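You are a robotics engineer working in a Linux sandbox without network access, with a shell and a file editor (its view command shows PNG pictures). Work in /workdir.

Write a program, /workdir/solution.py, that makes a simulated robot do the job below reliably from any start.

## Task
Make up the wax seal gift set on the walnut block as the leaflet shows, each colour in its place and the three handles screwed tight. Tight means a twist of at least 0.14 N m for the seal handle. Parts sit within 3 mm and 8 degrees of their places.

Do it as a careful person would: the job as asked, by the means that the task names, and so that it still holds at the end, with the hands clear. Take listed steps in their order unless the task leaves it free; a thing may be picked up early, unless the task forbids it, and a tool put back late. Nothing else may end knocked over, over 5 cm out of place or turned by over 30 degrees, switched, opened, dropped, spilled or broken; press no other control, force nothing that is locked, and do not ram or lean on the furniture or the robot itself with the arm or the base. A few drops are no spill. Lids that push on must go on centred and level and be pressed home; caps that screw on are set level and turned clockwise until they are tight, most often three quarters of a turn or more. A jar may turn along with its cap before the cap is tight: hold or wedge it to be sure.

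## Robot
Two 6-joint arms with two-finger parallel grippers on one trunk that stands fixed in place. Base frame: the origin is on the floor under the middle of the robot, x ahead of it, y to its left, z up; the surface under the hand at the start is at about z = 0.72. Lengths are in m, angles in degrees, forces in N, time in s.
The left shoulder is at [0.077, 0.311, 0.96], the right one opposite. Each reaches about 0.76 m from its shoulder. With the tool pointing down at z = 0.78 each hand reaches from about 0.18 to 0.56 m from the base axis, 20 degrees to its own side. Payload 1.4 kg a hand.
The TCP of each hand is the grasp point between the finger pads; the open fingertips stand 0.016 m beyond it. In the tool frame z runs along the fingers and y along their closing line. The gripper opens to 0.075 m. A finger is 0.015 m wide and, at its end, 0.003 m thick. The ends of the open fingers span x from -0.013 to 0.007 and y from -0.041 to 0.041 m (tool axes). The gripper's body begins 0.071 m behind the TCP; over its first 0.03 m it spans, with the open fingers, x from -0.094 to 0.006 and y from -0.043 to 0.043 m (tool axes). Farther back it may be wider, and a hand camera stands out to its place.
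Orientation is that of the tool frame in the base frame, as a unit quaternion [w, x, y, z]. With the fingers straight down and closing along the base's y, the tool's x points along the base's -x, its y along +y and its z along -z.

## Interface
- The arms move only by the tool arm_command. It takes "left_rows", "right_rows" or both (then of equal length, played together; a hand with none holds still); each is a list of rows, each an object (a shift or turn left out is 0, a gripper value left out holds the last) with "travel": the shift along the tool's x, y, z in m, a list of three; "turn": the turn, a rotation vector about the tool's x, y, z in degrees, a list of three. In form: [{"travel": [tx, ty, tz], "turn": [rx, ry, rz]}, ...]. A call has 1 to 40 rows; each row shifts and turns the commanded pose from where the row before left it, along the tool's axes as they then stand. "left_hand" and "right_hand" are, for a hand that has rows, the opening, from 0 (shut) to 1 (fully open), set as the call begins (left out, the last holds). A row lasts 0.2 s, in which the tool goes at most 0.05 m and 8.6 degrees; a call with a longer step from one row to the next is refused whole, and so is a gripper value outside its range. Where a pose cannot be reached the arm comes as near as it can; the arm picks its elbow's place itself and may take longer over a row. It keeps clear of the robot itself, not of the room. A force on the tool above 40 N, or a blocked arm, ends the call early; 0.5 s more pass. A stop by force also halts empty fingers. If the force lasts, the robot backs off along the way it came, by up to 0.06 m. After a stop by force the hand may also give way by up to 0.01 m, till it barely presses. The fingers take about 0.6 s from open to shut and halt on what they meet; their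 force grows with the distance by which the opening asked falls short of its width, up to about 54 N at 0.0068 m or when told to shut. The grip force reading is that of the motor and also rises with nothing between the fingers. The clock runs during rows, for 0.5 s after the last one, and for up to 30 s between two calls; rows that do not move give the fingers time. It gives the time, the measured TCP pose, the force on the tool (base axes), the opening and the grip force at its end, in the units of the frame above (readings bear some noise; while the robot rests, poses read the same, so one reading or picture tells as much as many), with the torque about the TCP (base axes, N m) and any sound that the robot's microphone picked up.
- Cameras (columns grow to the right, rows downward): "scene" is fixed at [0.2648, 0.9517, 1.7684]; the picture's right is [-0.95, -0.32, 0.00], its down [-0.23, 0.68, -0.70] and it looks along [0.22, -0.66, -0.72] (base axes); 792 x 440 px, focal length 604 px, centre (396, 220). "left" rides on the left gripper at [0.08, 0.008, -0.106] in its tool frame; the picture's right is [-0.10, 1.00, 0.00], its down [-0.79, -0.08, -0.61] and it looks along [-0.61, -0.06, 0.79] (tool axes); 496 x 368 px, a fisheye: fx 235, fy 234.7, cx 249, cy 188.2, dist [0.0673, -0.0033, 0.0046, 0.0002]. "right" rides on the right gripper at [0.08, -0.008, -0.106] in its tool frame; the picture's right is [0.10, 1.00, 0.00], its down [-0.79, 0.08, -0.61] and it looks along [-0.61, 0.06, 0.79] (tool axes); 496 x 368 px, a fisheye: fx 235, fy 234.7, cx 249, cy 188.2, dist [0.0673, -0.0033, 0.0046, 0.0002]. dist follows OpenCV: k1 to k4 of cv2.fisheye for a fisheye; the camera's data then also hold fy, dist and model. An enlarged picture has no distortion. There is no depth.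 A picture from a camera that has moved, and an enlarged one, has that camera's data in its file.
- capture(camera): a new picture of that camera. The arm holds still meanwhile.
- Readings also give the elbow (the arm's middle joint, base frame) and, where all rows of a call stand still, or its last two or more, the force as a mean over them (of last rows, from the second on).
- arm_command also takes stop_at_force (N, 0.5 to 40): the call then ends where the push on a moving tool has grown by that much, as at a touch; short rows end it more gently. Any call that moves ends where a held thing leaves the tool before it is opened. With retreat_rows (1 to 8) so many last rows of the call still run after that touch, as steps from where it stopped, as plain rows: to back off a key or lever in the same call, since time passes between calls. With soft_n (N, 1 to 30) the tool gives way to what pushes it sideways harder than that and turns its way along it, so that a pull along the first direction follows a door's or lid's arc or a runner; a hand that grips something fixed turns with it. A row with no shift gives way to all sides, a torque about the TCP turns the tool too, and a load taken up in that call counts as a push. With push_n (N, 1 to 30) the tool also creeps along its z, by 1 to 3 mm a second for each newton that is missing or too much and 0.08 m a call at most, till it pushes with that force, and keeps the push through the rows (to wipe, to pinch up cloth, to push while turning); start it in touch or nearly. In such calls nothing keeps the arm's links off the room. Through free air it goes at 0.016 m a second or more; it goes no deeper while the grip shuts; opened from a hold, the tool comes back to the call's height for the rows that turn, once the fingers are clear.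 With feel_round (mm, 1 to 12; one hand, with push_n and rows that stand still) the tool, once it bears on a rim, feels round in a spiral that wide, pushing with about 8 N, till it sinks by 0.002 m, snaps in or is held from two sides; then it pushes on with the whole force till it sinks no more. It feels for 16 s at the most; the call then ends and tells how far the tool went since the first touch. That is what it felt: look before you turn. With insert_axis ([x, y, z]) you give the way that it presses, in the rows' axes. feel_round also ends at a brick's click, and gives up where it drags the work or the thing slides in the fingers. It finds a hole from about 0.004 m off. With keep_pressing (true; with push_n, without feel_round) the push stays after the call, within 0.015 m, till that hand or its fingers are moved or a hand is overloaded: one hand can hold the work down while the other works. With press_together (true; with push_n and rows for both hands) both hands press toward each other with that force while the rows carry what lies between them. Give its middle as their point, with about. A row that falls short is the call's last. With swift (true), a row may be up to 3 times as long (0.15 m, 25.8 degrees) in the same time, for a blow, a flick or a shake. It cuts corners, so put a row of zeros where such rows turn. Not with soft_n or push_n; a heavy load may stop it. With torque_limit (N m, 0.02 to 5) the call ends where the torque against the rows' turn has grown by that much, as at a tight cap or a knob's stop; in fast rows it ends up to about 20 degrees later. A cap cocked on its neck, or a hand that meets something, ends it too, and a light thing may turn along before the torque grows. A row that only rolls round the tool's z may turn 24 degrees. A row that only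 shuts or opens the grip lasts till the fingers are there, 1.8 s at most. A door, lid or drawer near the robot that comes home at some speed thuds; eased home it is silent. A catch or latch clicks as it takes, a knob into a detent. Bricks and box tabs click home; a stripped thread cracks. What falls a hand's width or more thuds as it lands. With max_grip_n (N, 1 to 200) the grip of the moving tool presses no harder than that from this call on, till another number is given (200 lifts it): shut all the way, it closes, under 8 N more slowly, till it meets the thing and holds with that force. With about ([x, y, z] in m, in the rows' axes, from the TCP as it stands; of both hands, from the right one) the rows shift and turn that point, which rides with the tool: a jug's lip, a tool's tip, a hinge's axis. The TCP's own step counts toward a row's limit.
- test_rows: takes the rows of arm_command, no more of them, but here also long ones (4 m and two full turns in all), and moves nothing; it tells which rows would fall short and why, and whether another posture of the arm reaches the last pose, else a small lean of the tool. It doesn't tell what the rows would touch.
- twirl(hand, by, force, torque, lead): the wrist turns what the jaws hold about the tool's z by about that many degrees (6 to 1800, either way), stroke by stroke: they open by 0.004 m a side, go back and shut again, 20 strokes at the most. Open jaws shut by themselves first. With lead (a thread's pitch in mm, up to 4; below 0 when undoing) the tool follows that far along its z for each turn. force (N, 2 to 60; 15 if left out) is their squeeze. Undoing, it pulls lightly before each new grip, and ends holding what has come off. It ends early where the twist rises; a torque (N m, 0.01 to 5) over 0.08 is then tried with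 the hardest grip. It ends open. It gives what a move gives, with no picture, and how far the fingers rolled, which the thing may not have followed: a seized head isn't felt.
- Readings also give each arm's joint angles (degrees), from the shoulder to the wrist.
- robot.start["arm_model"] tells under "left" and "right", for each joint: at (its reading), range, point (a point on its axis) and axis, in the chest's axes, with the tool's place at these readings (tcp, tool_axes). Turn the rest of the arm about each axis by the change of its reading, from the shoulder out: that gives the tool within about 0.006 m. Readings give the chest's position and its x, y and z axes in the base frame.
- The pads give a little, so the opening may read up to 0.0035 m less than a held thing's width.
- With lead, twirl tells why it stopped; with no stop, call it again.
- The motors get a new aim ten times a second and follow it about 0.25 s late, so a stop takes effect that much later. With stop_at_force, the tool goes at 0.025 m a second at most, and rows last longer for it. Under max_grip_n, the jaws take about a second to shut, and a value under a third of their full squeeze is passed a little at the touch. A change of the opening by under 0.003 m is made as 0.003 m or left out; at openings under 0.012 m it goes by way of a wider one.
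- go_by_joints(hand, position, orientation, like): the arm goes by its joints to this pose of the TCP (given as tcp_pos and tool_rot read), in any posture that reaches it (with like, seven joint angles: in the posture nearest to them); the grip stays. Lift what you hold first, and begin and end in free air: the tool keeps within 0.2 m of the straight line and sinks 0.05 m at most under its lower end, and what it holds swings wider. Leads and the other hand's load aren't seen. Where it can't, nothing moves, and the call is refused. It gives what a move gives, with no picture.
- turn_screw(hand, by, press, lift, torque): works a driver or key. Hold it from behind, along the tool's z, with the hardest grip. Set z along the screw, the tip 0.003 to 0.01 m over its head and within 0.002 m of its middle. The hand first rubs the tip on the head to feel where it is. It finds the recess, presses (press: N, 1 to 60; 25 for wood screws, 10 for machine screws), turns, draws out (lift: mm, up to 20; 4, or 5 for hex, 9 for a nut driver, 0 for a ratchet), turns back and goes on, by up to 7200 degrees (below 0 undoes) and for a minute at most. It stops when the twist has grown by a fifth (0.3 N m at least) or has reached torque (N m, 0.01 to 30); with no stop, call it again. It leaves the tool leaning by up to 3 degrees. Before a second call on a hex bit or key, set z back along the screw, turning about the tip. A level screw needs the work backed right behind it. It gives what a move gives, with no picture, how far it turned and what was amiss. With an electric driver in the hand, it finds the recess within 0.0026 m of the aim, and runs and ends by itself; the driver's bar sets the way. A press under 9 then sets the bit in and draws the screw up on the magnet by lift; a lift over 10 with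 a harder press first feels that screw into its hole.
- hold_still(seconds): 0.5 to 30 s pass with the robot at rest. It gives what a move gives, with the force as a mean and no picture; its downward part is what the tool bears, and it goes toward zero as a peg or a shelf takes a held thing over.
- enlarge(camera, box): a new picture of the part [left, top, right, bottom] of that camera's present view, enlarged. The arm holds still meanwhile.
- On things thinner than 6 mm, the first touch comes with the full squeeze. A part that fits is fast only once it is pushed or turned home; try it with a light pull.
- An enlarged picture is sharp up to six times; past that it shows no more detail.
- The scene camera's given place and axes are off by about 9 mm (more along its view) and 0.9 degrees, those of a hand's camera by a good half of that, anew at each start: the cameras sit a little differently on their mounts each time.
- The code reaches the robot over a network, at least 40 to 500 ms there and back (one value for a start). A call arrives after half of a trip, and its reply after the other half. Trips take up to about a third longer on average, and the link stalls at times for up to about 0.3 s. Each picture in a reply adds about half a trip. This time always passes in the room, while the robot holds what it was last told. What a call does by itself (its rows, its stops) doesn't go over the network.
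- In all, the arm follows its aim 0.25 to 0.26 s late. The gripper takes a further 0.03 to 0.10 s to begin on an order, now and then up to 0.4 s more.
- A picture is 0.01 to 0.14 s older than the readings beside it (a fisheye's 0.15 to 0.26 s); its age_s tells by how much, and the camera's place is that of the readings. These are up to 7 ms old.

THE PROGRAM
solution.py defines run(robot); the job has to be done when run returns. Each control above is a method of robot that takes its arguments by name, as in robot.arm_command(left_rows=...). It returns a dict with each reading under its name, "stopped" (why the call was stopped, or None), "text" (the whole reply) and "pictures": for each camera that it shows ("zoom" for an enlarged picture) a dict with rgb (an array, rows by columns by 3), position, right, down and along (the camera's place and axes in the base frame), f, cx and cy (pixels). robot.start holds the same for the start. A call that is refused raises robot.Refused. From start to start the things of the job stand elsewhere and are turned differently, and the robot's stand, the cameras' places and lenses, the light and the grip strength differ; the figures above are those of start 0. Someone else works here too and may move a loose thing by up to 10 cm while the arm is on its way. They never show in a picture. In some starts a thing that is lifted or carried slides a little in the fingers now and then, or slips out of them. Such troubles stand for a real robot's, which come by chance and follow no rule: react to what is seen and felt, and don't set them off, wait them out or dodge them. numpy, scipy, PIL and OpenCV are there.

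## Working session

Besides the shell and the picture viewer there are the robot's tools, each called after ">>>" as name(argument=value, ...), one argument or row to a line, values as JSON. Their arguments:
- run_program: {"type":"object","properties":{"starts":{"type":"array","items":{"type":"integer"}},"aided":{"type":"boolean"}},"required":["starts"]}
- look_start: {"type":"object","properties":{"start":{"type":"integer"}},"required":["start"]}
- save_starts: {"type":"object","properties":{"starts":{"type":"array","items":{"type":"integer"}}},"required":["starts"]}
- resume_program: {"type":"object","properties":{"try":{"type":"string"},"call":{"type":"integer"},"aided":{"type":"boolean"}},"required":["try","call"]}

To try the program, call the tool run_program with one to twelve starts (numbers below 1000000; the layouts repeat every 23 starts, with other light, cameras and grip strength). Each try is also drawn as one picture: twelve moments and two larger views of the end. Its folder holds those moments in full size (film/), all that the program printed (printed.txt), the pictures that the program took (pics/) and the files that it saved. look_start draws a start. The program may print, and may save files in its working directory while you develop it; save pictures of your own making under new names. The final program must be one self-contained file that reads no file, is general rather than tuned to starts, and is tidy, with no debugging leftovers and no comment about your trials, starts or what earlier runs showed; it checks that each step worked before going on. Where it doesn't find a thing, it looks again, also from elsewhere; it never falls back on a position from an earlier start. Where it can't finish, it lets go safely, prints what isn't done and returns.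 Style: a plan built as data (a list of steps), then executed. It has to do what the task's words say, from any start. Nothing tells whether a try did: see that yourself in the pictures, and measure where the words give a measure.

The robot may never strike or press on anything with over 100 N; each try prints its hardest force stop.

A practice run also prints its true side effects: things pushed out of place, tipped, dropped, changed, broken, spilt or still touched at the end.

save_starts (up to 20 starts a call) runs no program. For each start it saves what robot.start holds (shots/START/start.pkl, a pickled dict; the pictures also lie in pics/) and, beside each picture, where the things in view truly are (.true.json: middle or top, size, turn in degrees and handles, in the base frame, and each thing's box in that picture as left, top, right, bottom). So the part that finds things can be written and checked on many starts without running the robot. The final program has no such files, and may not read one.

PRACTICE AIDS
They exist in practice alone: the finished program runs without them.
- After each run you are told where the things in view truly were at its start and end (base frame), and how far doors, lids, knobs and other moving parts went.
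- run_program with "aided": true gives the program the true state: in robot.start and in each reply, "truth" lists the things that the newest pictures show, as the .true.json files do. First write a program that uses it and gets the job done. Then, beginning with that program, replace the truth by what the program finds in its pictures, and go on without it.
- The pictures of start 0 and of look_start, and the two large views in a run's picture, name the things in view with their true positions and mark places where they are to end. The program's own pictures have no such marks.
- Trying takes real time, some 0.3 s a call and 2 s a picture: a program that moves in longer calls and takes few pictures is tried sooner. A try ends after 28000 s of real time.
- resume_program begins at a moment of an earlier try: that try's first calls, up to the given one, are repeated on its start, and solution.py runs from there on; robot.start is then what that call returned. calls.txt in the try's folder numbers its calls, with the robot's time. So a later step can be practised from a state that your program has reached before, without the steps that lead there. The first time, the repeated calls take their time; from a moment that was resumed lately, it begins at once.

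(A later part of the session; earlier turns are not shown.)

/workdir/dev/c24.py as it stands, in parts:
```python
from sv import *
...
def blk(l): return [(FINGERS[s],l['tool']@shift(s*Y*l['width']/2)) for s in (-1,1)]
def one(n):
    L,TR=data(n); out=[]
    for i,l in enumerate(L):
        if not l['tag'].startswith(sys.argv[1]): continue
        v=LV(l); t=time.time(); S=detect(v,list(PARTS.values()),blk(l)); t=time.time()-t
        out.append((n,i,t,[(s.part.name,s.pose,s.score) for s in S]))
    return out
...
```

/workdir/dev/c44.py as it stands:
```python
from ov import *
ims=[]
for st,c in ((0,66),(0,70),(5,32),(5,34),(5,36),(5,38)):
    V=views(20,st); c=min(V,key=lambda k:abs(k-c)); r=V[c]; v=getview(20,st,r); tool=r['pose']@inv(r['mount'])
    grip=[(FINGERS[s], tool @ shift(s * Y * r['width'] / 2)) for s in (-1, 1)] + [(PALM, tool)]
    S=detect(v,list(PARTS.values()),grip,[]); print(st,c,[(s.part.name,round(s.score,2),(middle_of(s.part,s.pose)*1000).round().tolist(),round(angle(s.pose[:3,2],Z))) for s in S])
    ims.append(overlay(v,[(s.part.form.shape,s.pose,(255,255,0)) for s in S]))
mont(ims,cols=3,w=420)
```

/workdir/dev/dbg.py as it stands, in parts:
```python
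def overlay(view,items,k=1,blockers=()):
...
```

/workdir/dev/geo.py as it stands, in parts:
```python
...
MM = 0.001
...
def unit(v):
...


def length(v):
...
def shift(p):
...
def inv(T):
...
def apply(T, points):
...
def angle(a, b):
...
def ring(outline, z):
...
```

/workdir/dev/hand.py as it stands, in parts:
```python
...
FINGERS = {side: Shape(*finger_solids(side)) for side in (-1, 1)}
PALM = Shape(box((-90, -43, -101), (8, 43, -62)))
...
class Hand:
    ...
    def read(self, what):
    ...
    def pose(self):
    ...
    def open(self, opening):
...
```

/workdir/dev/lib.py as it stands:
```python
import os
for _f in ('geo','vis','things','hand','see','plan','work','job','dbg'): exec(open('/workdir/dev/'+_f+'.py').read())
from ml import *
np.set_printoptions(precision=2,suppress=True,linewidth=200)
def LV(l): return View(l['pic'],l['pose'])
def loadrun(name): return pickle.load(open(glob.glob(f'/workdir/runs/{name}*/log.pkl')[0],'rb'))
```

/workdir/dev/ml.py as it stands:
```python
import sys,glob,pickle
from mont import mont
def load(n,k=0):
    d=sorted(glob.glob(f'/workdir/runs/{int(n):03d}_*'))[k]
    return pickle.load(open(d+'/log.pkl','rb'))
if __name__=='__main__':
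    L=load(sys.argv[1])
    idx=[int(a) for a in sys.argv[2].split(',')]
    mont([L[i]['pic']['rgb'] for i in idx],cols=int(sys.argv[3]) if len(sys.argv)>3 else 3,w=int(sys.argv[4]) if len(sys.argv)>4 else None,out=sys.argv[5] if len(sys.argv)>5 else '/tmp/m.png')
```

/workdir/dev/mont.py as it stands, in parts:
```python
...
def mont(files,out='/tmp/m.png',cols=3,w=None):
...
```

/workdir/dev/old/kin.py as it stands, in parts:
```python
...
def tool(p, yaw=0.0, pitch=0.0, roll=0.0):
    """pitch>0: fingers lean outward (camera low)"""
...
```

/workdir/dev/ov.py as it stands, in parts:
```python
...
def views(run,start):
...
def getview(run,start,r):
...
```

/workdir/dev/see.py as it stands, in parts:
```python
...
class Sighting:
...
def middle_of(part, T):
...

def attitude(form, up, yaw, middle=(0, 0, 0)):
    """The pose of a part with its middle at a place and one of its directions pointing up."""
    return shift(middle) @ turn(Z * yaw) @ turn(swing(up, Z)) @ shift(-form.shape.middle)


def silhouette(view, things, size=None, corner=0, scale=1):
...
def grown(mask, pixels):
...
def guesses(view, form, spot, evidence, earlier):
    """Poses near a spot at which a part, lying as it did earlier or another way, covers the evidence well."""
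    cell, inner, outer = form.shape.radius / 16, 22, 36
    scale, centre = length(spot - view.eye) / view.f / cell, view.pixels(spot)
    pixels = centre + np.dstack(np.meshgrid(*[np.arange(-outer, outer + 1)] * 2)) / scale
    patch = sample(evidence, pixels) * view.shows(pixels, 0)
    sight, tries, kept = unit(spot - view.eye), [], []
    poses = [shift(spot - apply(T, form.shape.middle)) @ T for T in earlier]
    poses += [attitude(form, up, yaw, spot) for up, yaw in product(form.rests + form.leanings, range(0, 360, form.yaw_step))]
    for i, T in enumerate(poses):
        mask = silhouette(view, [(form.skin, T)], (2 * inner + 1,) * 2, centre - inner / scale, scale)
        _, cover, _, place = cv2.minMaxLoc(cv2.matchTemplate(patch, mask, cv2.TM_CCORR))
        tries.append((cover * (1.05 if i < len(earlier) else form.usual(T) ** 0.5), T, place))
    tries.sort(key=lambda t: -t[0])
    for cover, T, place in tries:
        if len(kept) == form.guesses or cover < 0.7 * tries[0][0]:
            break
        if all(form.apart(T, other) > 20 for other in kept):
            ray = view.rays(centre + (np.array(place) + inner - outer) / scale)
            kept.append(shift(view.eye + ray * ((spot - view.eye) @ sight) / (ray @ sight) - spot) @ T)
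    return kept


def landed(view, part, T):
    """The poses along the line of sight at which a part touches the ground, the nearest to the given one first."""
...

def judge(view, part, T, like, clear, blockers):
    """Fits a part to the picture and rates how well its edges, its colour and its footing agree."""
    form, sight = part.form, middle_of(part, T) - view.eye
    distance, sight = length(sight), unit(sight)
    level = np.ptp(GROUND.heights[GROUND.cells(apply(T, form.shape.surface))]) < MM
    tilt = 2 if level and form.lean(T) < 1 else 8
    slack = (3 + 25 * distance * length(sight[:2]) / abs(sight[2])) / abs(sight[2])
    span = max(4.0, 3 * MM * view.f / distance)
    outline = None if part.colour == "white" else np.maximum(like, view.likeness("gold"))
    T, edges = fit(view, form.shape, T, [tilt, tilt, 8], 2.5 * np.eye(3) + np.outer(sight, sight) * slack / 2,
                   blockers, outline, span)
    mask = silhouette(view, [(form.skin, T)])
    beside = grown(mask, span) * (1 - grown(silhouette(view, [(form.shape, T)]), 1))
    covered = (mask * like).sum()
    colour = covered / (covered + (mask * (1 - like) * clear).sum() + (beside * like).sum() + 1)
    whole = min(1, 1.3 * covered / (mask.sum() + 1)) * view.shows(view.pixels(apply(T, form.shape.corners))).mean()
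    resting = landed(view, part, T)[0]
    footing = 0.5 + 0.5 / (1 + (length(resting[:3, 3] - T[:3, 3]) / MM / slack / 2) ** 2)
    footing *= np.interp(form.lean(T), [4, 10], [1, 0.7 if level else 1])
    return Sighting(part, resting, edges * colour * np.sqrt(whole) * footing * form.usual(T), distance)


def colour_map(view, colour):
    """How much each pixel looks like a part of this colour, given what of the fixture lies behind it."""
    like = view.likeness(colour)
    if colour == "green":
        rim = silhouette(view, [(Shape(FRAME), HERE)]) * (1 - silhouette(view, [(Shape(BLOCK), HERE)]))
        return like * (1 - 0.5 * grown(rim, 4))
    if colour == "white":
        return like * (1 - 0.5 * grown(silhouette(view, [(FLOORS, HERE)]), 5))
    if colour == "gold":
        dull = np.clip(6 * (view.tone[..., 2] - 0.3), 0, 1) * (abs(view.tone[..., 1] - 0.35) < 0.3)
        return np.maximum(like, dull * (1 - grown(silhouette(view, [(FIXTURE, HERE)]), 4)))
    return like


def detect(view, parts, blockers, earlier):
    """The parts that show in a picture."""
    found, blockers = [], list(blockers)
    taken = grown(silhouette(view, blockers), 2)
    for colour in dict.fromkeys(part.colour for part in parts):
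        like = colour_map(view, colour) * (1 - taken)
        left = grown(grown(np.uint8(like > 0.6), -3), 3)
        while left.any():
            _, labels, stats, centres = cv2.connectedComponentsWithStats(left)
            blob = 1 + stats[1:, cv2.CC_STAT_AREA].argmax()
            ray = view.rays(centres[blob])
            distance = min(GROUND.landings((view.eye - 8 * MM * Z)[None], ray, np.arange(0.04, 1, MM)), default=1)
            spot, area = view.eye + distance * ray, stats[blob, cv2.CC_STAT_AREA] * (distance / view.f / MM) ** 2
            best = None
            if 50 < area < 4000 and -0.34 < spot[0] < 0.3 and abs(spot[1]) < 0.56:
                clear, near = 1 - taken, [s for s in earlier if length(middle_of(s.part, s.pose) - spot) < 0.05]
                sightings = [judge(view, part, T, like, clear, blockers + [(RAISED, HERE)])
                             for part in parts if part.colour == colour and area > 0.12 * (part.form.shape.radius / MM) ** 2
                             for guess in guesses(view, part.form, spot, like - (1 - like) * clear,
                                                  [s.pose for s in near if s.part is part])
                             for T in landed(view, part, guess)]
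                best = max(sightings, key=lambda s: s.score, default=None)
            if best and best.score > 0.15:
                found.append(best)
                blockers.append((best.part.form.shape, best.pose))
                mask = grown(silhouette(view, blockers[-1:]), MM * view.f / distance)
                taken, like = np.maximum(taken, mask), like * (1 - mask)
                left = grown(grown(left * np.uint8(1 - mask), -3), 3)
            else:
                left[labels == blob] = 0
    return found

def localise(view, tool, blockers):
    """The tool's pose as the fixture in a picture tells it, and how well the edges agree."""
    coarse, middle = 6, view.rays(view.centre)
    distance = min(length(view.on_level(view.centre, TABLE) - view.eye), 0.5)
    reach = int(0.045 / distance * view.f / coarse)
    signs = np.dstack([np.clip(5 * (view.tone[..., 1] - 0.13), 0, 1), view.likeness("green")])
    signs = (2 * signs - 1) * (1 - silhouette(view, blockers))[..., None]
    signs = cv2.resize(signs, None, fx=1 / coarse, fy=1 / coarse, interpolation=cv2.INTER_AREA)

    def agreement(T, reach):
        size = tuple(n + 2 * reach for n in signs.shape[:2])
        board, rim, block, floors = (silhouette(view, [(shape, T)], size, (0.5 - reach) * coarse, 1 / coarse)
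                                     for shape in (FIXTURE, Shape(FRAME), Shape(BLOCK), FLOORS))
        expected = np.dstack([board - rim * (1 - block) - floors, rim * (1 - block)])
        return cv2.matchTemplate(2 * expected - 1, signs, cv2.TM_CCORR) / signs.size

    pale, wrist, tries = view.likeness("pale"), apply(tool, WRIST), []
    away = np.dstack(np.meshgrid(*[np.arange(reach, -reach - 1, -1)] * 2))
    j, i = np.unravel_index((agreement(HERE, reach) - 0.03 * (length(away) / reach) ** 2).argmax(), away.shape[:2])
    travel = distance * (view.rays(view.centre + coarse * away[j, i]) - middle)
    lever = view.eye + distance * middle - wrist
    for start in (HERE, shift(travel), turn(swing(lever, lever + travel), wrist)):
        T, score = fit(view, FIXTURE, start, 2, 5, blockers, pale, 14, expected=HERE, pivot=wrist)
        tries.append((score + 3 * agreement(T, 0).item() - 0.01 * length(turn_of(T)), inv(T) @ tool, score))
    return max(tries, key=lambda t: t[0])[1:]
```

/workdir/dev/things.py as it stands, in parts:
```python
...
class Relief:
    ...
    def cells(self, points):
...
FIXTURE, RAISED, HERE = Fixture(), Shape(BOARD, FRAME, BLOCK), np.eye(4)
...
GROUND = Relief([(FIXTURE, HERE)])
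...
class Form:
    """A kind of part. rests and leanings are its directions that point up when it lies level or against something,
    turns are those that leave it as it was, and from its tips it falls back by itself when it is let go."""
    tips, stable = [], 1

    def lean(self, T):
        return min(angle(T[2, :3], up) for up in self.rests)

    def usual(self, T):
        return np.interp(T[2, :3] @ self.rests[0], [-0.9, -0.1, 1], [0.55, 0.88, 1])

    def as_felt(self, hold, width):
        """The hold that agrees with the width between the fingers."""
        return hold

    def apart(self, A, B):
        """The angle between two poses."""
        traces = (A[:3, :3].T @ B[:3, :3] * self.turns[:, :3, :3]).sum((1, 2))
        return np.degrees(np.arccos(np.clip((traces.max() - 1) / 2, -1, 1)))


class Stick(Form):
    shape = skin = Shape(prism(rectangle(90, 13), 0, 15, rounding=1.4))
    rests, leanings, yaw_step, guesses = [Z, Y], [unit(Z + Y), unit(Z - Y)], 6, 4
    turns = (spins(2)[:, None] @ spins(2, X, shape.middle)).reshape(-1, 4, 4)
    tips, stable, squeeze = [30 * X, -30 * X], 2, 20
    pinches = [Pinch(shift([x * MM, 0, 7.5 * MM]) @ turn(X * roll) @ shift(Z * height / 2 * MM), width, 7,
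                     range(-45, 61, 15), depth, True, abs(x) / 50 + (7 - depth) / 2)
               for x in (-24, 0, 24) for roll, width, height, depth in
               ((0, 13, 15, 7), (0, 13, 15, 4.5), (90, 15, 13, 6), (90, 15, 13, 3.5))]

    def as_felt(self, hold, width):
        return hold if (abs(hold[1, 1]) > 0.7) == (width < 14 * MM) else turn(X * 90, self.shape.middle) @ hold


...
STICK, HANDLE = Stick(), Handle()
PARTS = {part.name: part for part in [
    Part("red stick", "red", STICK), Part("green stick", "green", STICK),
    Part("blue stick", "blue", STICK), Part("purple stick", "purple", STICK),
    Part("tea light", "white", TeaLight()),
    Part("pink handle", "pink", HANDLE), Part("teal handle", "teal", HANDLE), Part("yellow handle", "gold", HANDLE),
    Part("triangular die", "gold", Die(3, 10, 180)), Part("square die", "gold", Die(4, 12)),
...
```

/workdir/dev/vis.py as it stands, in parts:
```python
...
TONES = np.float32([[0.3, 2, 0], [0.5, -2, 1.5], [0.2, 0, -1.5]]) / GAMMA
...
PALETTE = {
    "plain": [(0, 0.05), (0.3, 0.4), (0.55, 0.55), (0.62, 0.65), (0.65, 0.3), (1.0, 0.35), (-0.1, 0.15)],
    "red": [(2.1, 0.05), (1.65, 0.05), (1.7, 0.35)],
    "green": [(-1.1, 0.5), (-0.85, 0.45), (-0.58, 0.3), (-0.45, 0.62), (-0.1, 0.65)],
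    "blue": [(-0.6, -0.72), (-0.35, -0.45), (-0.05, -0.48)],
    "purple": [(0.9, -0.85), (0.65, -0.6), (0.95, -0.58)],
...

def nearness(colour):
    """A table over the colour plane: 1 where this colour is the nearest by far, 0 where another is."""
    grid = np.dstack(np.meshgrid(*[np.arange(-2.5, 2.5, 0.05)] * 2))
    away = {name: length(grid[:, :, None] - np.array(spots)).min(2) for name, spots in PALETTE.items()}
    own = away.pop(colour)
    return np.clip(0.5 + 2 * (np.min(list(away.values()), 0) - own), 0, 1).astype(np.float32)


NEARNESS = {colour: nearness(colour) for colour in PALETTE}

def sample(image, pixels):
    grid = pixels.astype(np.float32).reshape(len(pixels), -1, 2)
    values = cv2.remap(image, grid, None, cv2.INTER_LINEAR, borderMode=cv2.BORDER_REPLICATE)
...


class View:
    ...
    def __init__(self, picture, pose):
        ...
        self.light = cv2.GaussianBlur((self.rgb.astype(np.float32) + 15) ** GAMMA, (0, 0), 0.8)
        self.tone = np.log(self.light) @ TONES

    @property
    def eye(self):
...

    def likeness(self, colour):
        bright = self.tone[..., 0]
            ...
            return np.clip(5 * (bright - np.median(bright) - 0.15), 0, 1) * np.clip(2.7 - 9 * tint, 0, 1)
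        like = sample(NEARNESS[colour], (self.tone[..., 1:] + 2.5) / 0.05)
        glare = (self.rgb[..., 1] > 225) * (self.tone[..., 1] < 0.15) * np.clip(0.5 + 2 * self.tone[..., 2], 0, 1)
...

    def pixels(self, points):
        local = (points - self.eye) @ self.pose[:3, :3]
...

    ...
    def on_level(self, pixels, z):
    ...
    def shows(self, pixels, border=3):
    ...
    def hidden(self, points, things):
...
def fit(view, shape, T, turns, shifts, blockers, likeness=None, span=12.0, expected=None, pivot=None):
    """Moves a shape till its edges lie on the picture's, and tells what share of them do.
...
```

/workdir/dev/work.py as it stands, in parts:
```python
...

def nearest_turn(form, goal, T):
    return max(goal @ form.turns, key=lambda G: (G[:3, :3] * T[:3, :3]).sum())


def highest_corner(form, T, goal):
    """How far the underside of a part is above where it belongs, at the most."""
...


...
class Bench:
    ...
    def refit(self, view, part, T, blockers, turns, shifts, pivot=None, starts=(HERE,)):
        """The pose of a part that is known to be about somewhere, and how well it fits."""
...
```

View /tmp/m.png

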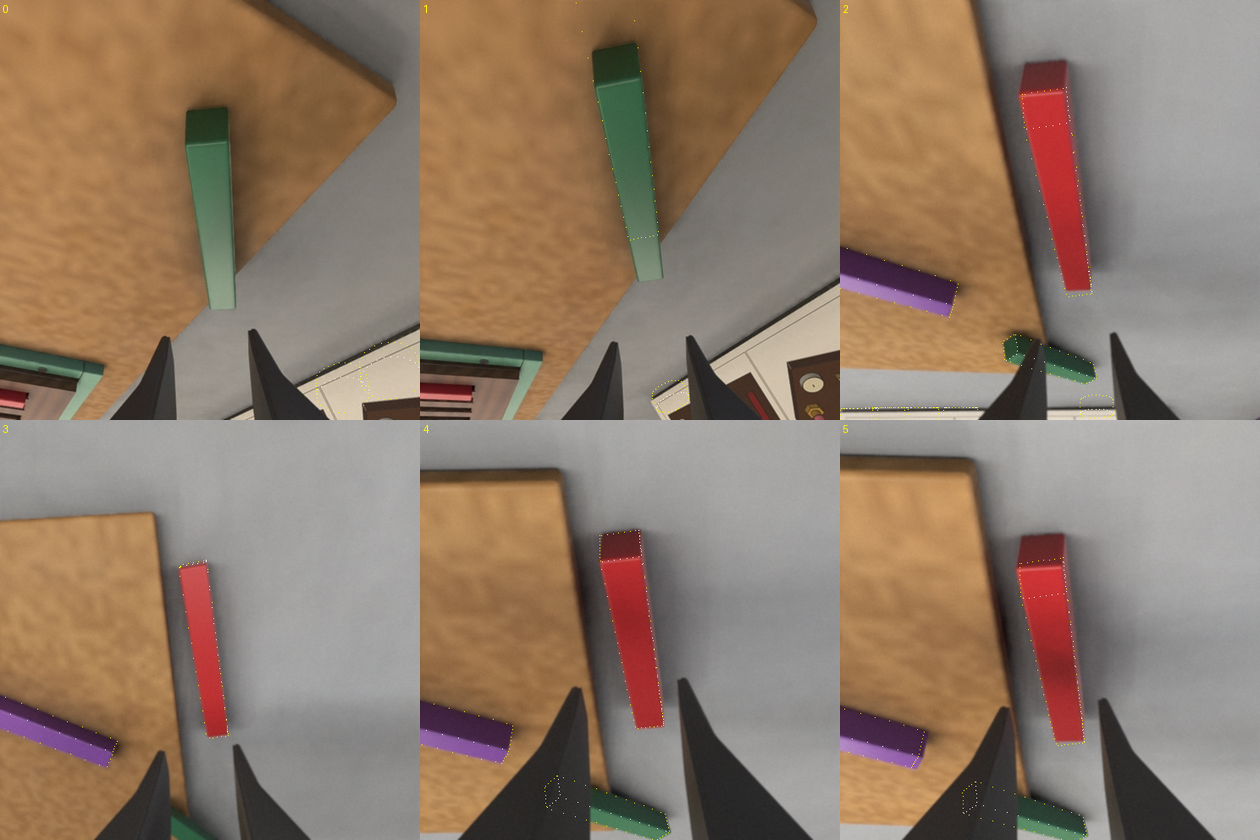

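```bash
cd /workdir/dev; export OMP_NUM_THREADS=1; python3 - <<'EOF'
s=open('see.py').read()
# judge / detect
a=s.index('def judge('); b=s.index('def colour_map')
s=s[:a]+'''def judge(view, part, T, like, clear, blockers):
    """Fits a part to the picture and rates how well its edges, its colour and its footing agree."""
    form, sight = part.form, middle_of(part, T) - view.eye
    distance, sight = length(sight), unit(sight)
    level = np.ptp(GROUND.heights[GROUND.cells(apply(T, form.shape.surface))]) < MM
    tilt = 2 if level and form.lean(T) < 1 else 8
    slack = (3 + 25 * distance * length(sight[:2]) / abs(sight[2])) / abs(sight[2])
    span = max(4.0, 3 * MM * view.f / distance)
    T, edges = fit(view, form.shape, T, [tilt, tilt, 8], 2.5 * np.eye(3) + np.outer(sight, sight) * slack / 2,
                   blockers, view.outline(part.colour), span)
    mask = silhouette(view, [(form.skin, T)])
    beside = grown(mask, span) * (1 - grown(silhouette(view, [(form.shape, T)]), 1)) * (4 if part.colour == "white" else 1)
    covered = (mask * like).sum()
    colour = covered / (covered + (mask * (1 - like) * clear).sum() + (beside * like).sum() + 1)
    whole = min(1, 1.3 * covered / (mask.sum() + 1)) * view.shows(view.pixels(apply(T, form.shape.corners))).mean()
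    lacking = landed(view, part, T)[0][:3, 3] - T[:3, 3]
    footing = 0.5 + 0.5 / (1 + (length(lacking) / MM / slack / 2) ** 2)
    footing *= np.interp(form.lean(T), [4, 10], [1, 0.7 if level else 1])
    T = shift(lacking * np.interp(distance, [0.12, 0.3], [0.5, 1])) @ T
    return Sighting(part, T, edges * colour * np.sqrt(whole) * footing * form.usual(T), distance)


'''+s[b:]
s=s.replace('''    return like


def detect(''','''    return like


def identify(view, parts, spot, like, clear, blockers, earlier):
    """The best account of a patch of colour: one of some parts, as it was seen earlier or in a new pose."""
    earlier = [s for s in earlier if s.part in parts and length(middle_of(s.part, s.pose) - spot) < 0.06
               and silhouette(view, [(s.part.form.shape, s.pose)], (1, 1), view.pixels(spot)).any()]
    starts = [(s.part, s.pose) for s in earlier]
    starts += [(part, T) for part in parts
               for guess in guesses(view, part.form, spot, like - (1 - like) * clear, [s.pose for s in earlier if s.part is part])
               for T in landed(view, part, guess)]
    best = None
    while starts:
        new = max((judge(view, part, T, like, clear, blockers) for part, T in starts), key=lambda s: s.score)
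        if best and new.score < best.score + 0.02:
            break
        best, starts = new, [(new.part, new.pose @ slide) for slide in new.part.form.slides]
    return best


def detect(''')
a=s.index('            best = None\n            if 50 < area'); b=s.index('            if best and best.score > 0.15')
s=s[:a]+'''            fitting = [p for p in parts if p.colour == colour and 0.12 * (p.form.shape.radius / MM) ** 2 < area < 4000]
            on_table = -0.34 < spot[0] < 0.3 and abs(spot[1]) < 0.56
            best = on_table and identify(view, fitting, spot, like, 1 - taken, blockers + [(RAISED, HERE)], earlier)
'''+s[b:]
a=s.index('def localise(')
s=s[:a]+'''def refit(view, part, T, blockers, turns, shifts, pivot=None, starts=(HERE,)):
    """The pose of a part that is known to be about somewhere, and how well it fits."""
    span, blockers = MM * view.f / length(middle_of(part, T) - view.eye), blockers + [(RAISED, HERE)]

    def best_from(poses, spans):
        return max((fit(view, part.form.shape, P, turns, shifts, blockers, view.outline(part.colour), span * mm, T, pivot)
                    for P, mm in product(poses, spans)), key=lambda f: f[1])

    found, _ = best_from([start @ T for start in starts], (1.5, 4))
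    return best_from([found @ slide for slide in [HERE, *part.form.slides]], (1, 2.5))


def astray(view, form, T, goal):
    """How far the corners of a part seem from their places at the most; depth, which shows less well, counts less."""
    corners = apply(T, form.shape.corners)
    off, sight = corners - apply(nearest_turn(form, goal, T), form.shape.corners), unit(corners - view.eye)
    return length(off - 0.5 * sight * (off * sight).sum(1, keepdims=True)).max()


def localise(view, tool, blockers):
    """The tool's pose as the block in a picture tells it, and how much of the block's top (0 to 1) bears that out."""
    top = ring(np.array(list(product(range(-70, 71, 10), range(-125, 126, 10)))), 0) * MM
    shown = (view.shows(view.pixels(top)) & ~view.hidden(top, blockers)).mean()
    if shown < 0.08:
        return tool, 0.0
    span = MM * view.f / length(view.on_level(view.centre, 0) - view.eye)
    T, score = max((fit(view, FIXTURE, HERE, 0.8, 3, blockers, view.likeness("pale"), max(3, span * mm), pivot=tool[:3, 3])
                    for mm in (1.5, 4)), key=lambda f: f[1])
    return inv(T) @ tool, shown * (score > 0.35)
'''
s=s.replace('''def attitude(''','''def nearest_turn(form, goal, T):
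    return max(goal @ form.turns, key=lambda G: (G[:3, :3] * T[:3, :3]).sum())


def attitude(''')
open('see.py','w').write(s)

s=open('vis.py').read()
s=s.replace('''        self.tone = np.log(self.light) @ TONES
''','''        self.tone = np.log(self.light) @ TONES
        self.outline = cache(self.outline)
''')
s=s.replace('''    def pixels(self, points):''','''    def outline(self, colour):
        """What lies inside the outline of a part of this colour, brass included; a tea light's cup has none of its own."""
        return None if colour == "white" else np.maximum(self.likeness(colour), self.likeness("gold"))

    def pixels(self, points):''')
open('vis.py','w').write(s)

s=open('things.py').read()
s=s.replace('''    turns are those that leave it as it was, and from its tips it falls back by itself when it is let go."""
    tips, stable = [], 1
''','''    turns are those that leave it as it was, slides those that leave most of its edges in line, and from its tips
    it falls back by itself when it is let go."""
    tips, slides, stable = [], [], 1
''')
s=s.replace('''    tips, stable, squeeze = [30 * X, -30 * X], 2, 20
''','''    tips, stable, squeeze = [30 * X, -30 * X], 2, 20
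    slides = [shift(11 * MM * X), shift(-11 * MM * X)]
''')
open('things.py','w').write(s)
s=open('c24.py').read().replace("blk(l));","blk(l),[]);"); open('c24.py','w').write(s)
s=open('work.py').read()
a=s.index('def nearest_turn'); b=s.index('def highest_corner'); s=s[:a]+s[b:]
open('work.py','w').write(s)
EOF
python3 c44.py | sed 's/np.float64//g'; cat c25.py | head -40; ls /tmp/det_*
```

```text
0 66 []
0 70 [('green stick', (0.3), [76.0, 330.0, -10.0], 1), ('tea light', (0.22), [245.0, 69.0, -15.0], 18)]
5 32 [('red stick', (0.44), [-47.0, 390.0, -21.0], 7), ('green stick', (0.58), [82.0, 377.0, -13.0], 13), ('purple stick', (0.53), [-24.0, 290.0, -11.0], 2), ('tea light', (0.18), [254.0, 203.0, -15.0], 17), ('tea light', (0.2), [262.0, 122.0, -15.0], 16), ('tea light', (0.38), [250.0, 251.0, -15.0], 16), ('tea light', (0.44), [258.0, 163.0, -15.0], 17)]
5 34 [('red stick', (0.71), [-55.0, 390.0, -19.0], 3), ('purple stick', (0.54), [-23.0, 288.0, -11.0], 1)]
5 36 [('red stick', (0.6), [-55.0, 390.0, -19.0], 2), ('green stick', (0.64), [88.0, 382.0, -11.0], 17), ('purple stick', (0.54), [-25.0, 289.0, -11.0], 2)]
5 38 [('red stick', (0.56), [-48.0, 390.0, -20.0], 5), ('green stick', (0.53), [88.0, 377.0, -13.0], 14), ('purple stick', (0.46), [-27.0, 288.0, -10.0], 91)]
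from c24 import *
R=pickle.load(open('/tmp/det_%s.pkl'%sys.argv[1],'rb')); print('time',np.mean([r[2] for r in R]).round(2))
D={n:data(n) for n in range(12)}; bad=[]; good={}; seen={}
for n,i,t,S in R:
    L,TR=D[n]; l=L[i]; v=LV(l); flag=False
    target=np.array(l['aim'])-PB[n][1][:3,3]
    hit=False
    for name,T,score in S:
        p=PARTS[name]; c=middle_of(p,T); k=min(range(len(TR)),key=lambda k:length(TR[k][1]-c)); key,tc,tilt=TR[k]; d=length(tc-c)*1000; mt=angle(T[:3,2],Z)
        if key=='stick': mt,tilt=min(mt,180-mt),min(tilt,180-tilt)
        ok=key in name and d<8 and abs(mt-tilt)<12
        if d<15 and (key in name or 'die' in key and 'die' in name): seen[n,k]=max(seen.get((n,k),0),score)
        main=sys.argv[1]=='close' and length(tc-target)<.015 and d<30; hit|=main
        if ok and (main or sys.argv[1]!='close'): good.setdefault(key,[]).append((score,d,abs(mt-tilt)))
        if not ok and (main or score>float(sys.argv[2])): print(n,i,'MAIN' if main else '',name,'%.2f'%score,(c*1000).round(),'tilt %d'%mt,'| true',key,'d %.0f'%d,'tilt',tilt); flag=True
    if sys.argv[1]=='close' and not hit: print(n,i,'MISSED',l['tag']); flag=True
    if flag: bad.append(overlay(v,[(PARTS[a].form.shape,T,(0,255,0)) for a,T,_ in S])); cv2.putText(bad[-1],'%d %d'%(n,i),(30,30),0,1,(255,255,0),2)
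for k,g in good.items(): print(k,len(g),'score',np.percentile([x[0] for x in g],[0,10,50]),'d',np.percentile([x[1] for x in g],[50,90]),'tilt',np.percentile([x[2] for x in g],[50,90]))
print('weak',[(n,D[n][1][k][0],round(seen.get((n,k),0),2)) for n in range(12) for k in range(len(D[n][1])) if seen.get((n,k),0)<.4])
if bad: mont(bad[:12],cols=4,w=400)
/tmp/det_close.pkl
/tmp/det_survey.pkl
```

```bash
cd /workdir/dev; export OMP_NUM_THREADS=1; cat > c45.py <<'EOF'
from ov import *
import lib
J=lib.judge; ims=[]
def judge(view,part,T,like,clear,bl):
    s=J(view,part,T,like,clear,bl)
    if part.form is STICK and part.colour==col: print('   ',(middle_of(part,T)*1000).round(),'t%.0f yaw%.0f'%(angle(T[:3,2],Z),np.degrees(np.arctan2(T[1,0],T[0,0]))),'->',(middle_of(part,s.pose)*1000).round(),'%.2f'%s.score); keep.append((T,s.pose,like))
    return s
lib.judge=judge
for st,c,col in ((0,66,'green'),(5,32,'red')):
    V=views(20,st); r=V[c]; v=getview(20,st,r); tool=r['pose']@inv(r['mount']); keep=[]
    print([ (np.array(t['centre'])-[.515,.025 if st<5 else -.075,.748])*1000 for t in r['truth'] if 'stick' in t['name']], r.get('loc'))
    grip=[(FINGERS[s], tool @ shift(s * Y * r['width'] / 2)) for s in (-1, 1)] + [(PALM, tool)]
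    S=detect(v,list(PARTS.values()),grip,[])
    ims+=[overlay(v,[(STICK.shape,keep[0][0],(255,255,0)),(STICK.shape,keep[0][1],(0,255,255))]),np.uint8(np.dstack([keep[0][2]*255]*3))]
mont(ims,cols=4,w=330)
EOF
python3 c45.py
```

```text
[array([ -1., 105.,   0.]), array([ 93., 305., -12.]), array([  1., 398., -22.]), array([-59., 200., -12.])] 0.4336353004289077Traceback (most recent call last):
  File "/workdir/dev/c45.py", line 14, in <module>
    ims+=[overlay(v,[(STICK.shape,keep[0][0],(255,255,0)),(STICK.shape,keep[0][1],(0,255,255))]),np.uint8(np.dstack([keep[0][2]*255]*3))]
                                  ~~~~^^^
IndexError: list index out of range
```

View /tmp/m.png

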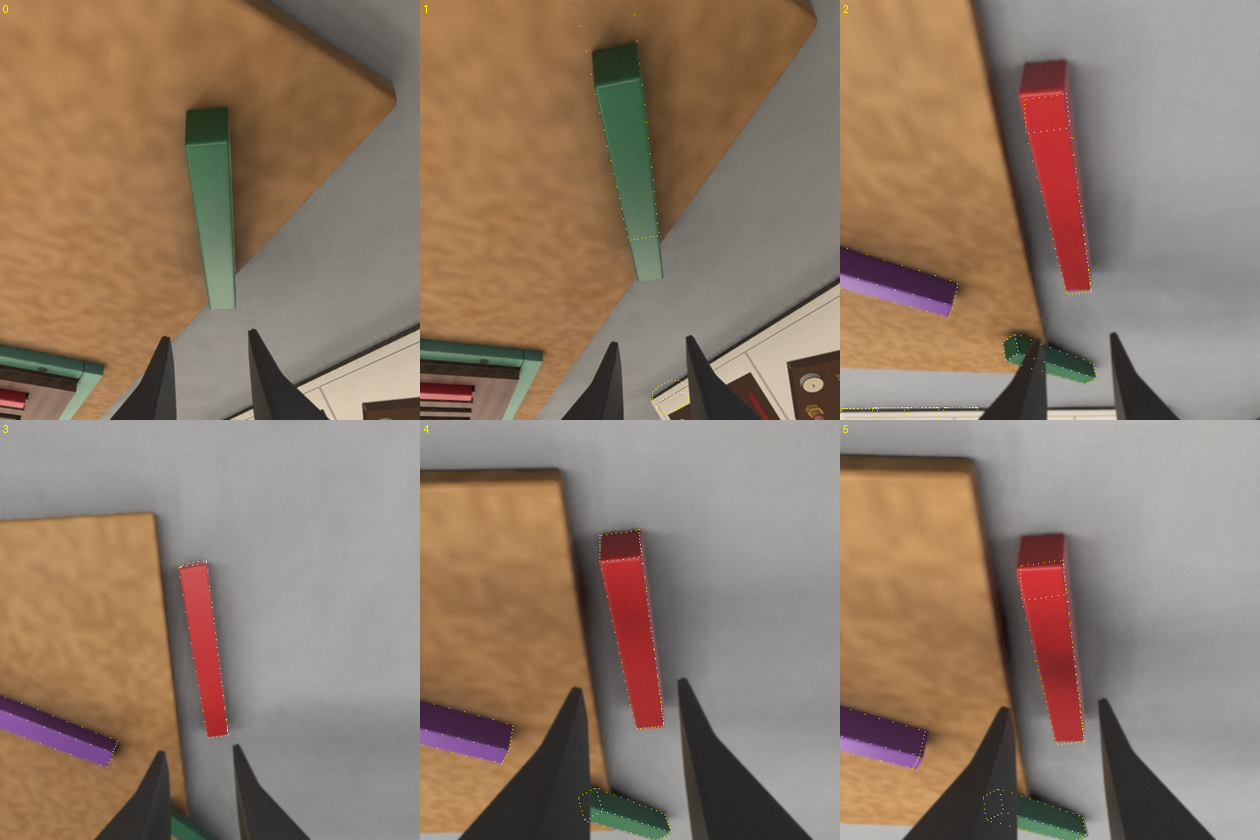

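```bash
cd /workdir/dev; export OMP_NUM_THREADS=1; python3 - <<'EOF'
s=open('c45.py').read()
s=s.replace("    ims+=[overlay(v,[(STICK.shape,keep[0][0],(255,255,0)),(STICK.shape,keep[0][1],(0,255,255))]),np.uint8(np.dstack([keep[0][2]*255]*3))]",
"    ims+=[overlay(v,[(STICK.shape,k[1],(255,255,0)) for k in keep[:1]]),np.uint8(np.dstack([colour_map(v,col)*255]*3))]\n    print([v.tone[y,int(246+(y-150)*.07)].round(2).tolist() for y in range(140,370,25)])")
open('c45.py','w').write(s)
EOF
python3 c45.py
```

```text
[array([ -1., 105.,   0.]), array([ 93., 305., -12.]), array([  1., 398., -22.]), array([-59., 200., -12.])] 0.4336353004289077
[[4.039999961853027, -0.5199999809265137, 0.6100000143051147], [4.170000076293945, -0.7099999785423279, 0.5299999713897705], [4.670000076293945, -0.6899999976158142, 0.38999998569488525], [4.710000038146973, -0.6100000143051147, 0.3799999952316284], [4.760000228881836, -0.49000000953674316, 0.3499999940395355], [4.820000171661377, -0.3700000047683716, 0.30000001192092896], [4.920000076293945, -0.2800000011920929, 0.25999999046325684], [5.019999980926514, -0.23999999463558197, 0.23000000417232513], [5.090000152587891, -0.20999999344348907, 0.2199999988079071], [5.03000020980835, -0.10999999940395355, 0.17000000178813934]]
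[array([-55., 390., -21.]), array([ 79., 376., -13.]), array([-89., 154., -12.]), array([-23., 288., -12.])] 0.4520519482587291
    [-42. 389. -21.] t0 yaw0 -> [-47. 390. -21.] 0.44
    [-36. 391. -22.] t7 yaw6 -> [-45. 391. -17.] 0.32
    [-58. 389. -20.] t7 yaw6 -> [-55. 390. -20.] 0.41
[[4.539999961853027, 2.3499999046325684, -0.05000000074505806], [4.519999980926514, 2.369999885559082, -0.029999999329447746], [4.510000228881836, 2.3499999046325684, -0.019999999552965164], [4.480000019073486, 2.4100000858306885, -0.03999999910593033], [4.449999809265137, 2.390000104904175, -0.019999999552965164], [4.429999828338623, 2.299999952316284, -0.029999999329447746], [4.550000190734863, 1.649999976158142, 0.029999999329447746], [4.820000171661377, 0.1599999964237213, 0.009999999776482582], [5.0, 0.009999999776482582, 0.0], [4.960000038146973, 0.009999999776482582, 0.009999999776482582]]
```

View /tmp/m.png

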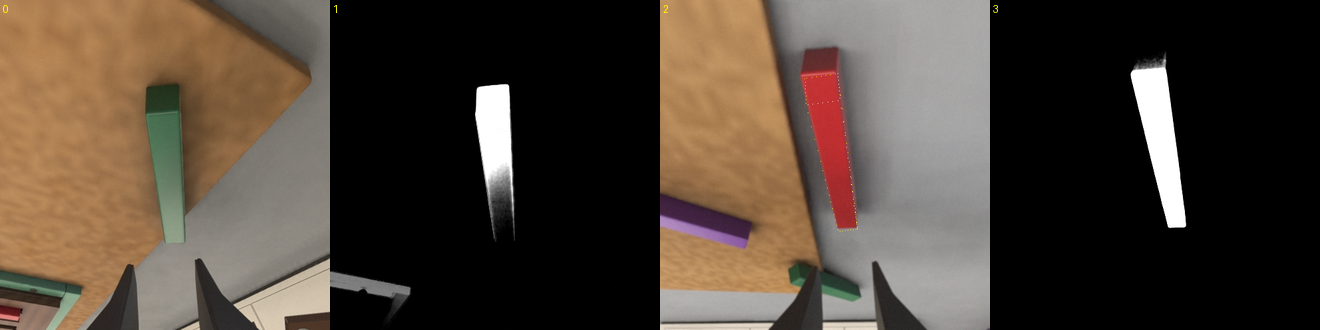

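```bash
cd /workdir/dev; export OMP_NUM_THREADS=1; python3 - <<'EOF'
s=open('vis.py').read()
a=s.index('def nearness('); b=s.index('def sample(')
s=s[:a]+'''@cache
def nearness(colour, faded):
    """A table over the colour plane: 1 where this colour is the nearest by far, 0 where another is.

    A faded colour, as glare leaves it, has only to be told from the plain ones."""
    grid = np.dstack(np.meshgrid(*[np.arange(-2.5, 2.5, 0.05)] * 2))
    own, others = PALETTE[colour], [spot for name in PALETTE if name != colour for spot in PALETTE[name]]
    if faded:
        own, others = np.r_[own, np.array(own[:2]) * 0.5, np.array(own[:1]) * 0.3], PALETTE["plain"] + PALETTE["gold"]
    own, others = (length(grid[:, :, None] - np.array(spots)).min(2) for spots in (own, others))
    return np.clip(0.5 + 2 * (others - own), 0, 1).astype(np.float32)


'''+s[b:]
s=s.replace("def likeness(self, colour):","def likeness(self, colour, faded=False):")
s=s.replace("like = sample(NEARNESS[colour], (","like = sample(nearness(colour, faded and colour != \"gold\"), (")
s=s.replace('np.maximum(self.likeness(colour), self.likeness("gold"))','np.maximum(self.likeness(colour, faded=True), self.likeness("gold"))')
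open('vis.py','w').write(s)
s=open('see.py').read()
s=s.replace('''def colour_map(view, colour):''','''def colour_map(view, colour, faded):''').replace('''    like = view.likeness(colour)
    if colour == "green":''','''    like = view.likeness(colour, faded)
    if colour == "green":''')
s=s.replace('''        like = colour_map(view, colour) * (1 - taken)
        left = grown(grown(np.uint8(like > 0.6), -3), 3)
''','''        vivid, like = (colour_map(view, colour, faded) * (1 - taken) for faded in (False, True))
        left = grown(grown(np.uint8(vivid > 0.6), -3), 3)
''')
s=s.replace("if len(kept) == form.guesses or cover < 0.7 * tries[0][0]:","if len(kept) == form.guesses or (kept and cover < 0.7 * tries[0][0]):")
s=s.replace('''    footing *= np.interp(form.lean(T), [4, 10], [1, 0.7 if level else 1])
''','''    footing *= np.interp(form.lean(T), [4, 10], [1, 0.7 if level else 1]) * np.interp(-sight[2], [0.2, 0.4], [0.3, 1])
''')
open('see.py','w').write(s)
s=open('c45.py').read().replace("colour_map(v,col)","colour_map(v,col,True)").replace("\n    print([v.tone","\n    #print([v.tone"); open('c45.py','w').write(s)
EOF
python3 c44.py | sed 's/np.float64//g'; python3 c25.py close 0.45 | tail -30;  time python3 c24.py close; python3 c25.py close 0.45
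```

```text
0 66 [('green stick', (0.64), [94.0, 305.0, -11.0], 1)]
0 70 [('red stick', (0.29), [2.0, 127.0, 9.0], 2), ('green stick', (0.74), [93.0, 305.0, -10.0], 1)]
5 32 [('red stick', (0.55), [-51.0, 391.0, -20.0], 3), ('green stick', (0.64), [83.0, 377.0, -13.0], 13), ('purple stick', (0.57), [-24.0, 290.0, -11.0], 2)]
5 34 [('red stick', (0.77), [-55.0, 390.0, -19.0], 3), ('purple stick', (0.58), [-23.0, 288.0, -11.0], 1)]
5 36 [('red stick', (0.63), [-55.0, 390.0, -19.0], 2), ('green stick', (0.68), [89.0, 379.0, -12.0], 15), ('purple stick', (0.58), [-24.0, 289.0, -11.0], 2)]
5 38 [('red stick', (0.77), [-55.0, 390.0, -19.0], 2), ('green stick', (0.52), [88.0, 377.0, -13.0], 14), ('purple stick', (0.56), [-24.0, 290.0, -11.0], 2)]
time 2.31
0 11  green stick 0.48 [ 96. 303.  -9.] tilt 60 | true stick d 5 tilt 0
2 10  red stick 0.46 [ 54. 373.  -9.] tilt 4 | true stick d 13 tilt 0
2 12  blue stick 0.46 [136. 282. -20.] tilt 1 | true stick d 22 tilt 0
5 8 MAIN tea light 0.78 [-139.  260.  -16.] tilt 13 | true tea light d 4 tilt 0
6 19  teal handle 0.49 [-122. -264.   -5.] tilt 79 | true handle d 5 tilt 103
6 21 MAIN triangular die 0.50 [ 132. -229.  -18.] tilt 91 | true triangular die d 10 tilt 90
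7 7 MAIN green stick 0.66 [-137.  137.  -20.] tilt 1 | true stick d 3 tilt 90
8 11 MAIN blue stick 0.64 [ -7. 342.  -9.] tilt 5 | true stick d 9 tilt 0
9 11  blue stick 0.62 [-140.  375.  -20.] tilt 1 | true stick d 2 tilt 90
9 22 MISSED close seal handle
10 8  yellow handle 0.65 [-130.  -42.   -5.] tilt 79 | true handle d 8 tilt 97
10 11  blue stick 0.47 [-135.  225.  -11.] tilt 30 | true stick d 6 tilt 9
10 19 MAIN triangular die 0.63 [ -70. -366.   -3.] tilt 15 | true triangular die d 6 tilt 0
11 12  purple stick 0.47 [ 78. 376. -10.] tilt 66 | true stick d 3 tilt 12
tea light 11 score [0.75 0.75 0.79] d [1.48 2.29] tilt [1.11 2.04]
stick 46 score [0.42 0.55 0.71] d [1.48 4.13] tilt [1.62 5.16]
handle 35 score [0.41 0.55 0.8 ] d [1.27 4.06] tilt [1.52 4.96]
square die 12 score [0.46 0.56 0.63] d [1.01 1.31] tilt [0.76 2.21]
hexagonal die 12 score [0.54 0.57 0.64] d [1.19 2.07] tilt [0.9  2.47]
triangular die 10 score [0.58 0.59 0.65] d [5.32 5.92] tilt [2.2  8.93]
weak [(9, 'handle', 0)]
time 3.53
0 10  blue stick 0.52 [  2. 398. -21.] tilt 0 | true stick d 2 tilt 90
2 7 MAIN hexagonal die 0.59 [-137.  -37.  -13.] tilt 12 | true hexagonal die d 3 tilt 0
2 10  red stick 0.55 [ 54. 374.  -8.] tilt 4 | true stick d 14 tilt 0
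2 12  blue stick 0.50 [135. 291. -20.] tilt 0 | true stick d 19 tilt 0
3 8 MAIN blue stick 0.72 [-131.   47.  -18.] tilt 75 | true stick d 4 tilt 90
5 8 MAIN tea light 0.75 [-139.  260.  -17.] tilt 13 | true tea light d 3 tilt 0
5 10 MAIN green stick 0.54 [ 81. 374. -12.] tilt 29 | true stick d 3 tilt 15
6 19  teal handle 0.49 [-122. -264.   -4.] tilt 80 | true handle d 5 tilt 103
6 21 MAIN triangular die 0.33 [ 132. -229.  -18.] tilt 90 | true triangular die d 10 tilt 90
8 11  red stick 0.47 [-87. 280. -12.] tilt 0 | true stick d 10 tilt 0
8 11 MAIN blue stick 0.69 [ -6. 343. -10.] tilt 3 | true stick d 9 tilt 0
9 11  blue stick 0.58 [-140.  375.  -20.] tilt 1 | true stick d 2 tilt 90
9 22 MISSED close seal handle
10 8  yellow handle 0.59 [-130.  -41.   -3.] tilt 77 | true handle d 9 tilt 97
10 19 MAIN triangular die 0.59 [ -70. -366.   -2.] tilt 16 | true triangular die d 7 tilt 0
tea light 11 score [0.73 0.76 0.79] d [1.84 2.99] tilt [0.78 1.33]
stick 45 score [0.47 0.65 0.75] d [1.51 4.5 ] tilt [1.17 4.56]
handle 35 score [0.46 0.62 0.81] d [1.22 3.21] tilt [1.56 4.8 ]
square die 12 score [0.43 0.45 0.61] d [1.14 1.53] tilt [0.79 2.31]
hexagonal die 11 score [0.51 0.54 0.63] d [1.13 2.33] tilt [0.74 1.74]
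triangular die 10 score [0.54 0.56 0.64] d [5.3  5.64] tilt [1.64 5.17]
weak [(6, 'triangular die', np.float64(0.33)), (9, 'handle', 0)]
real	4m0.848s
user	7m22.685s
sys	0m1.213s
```

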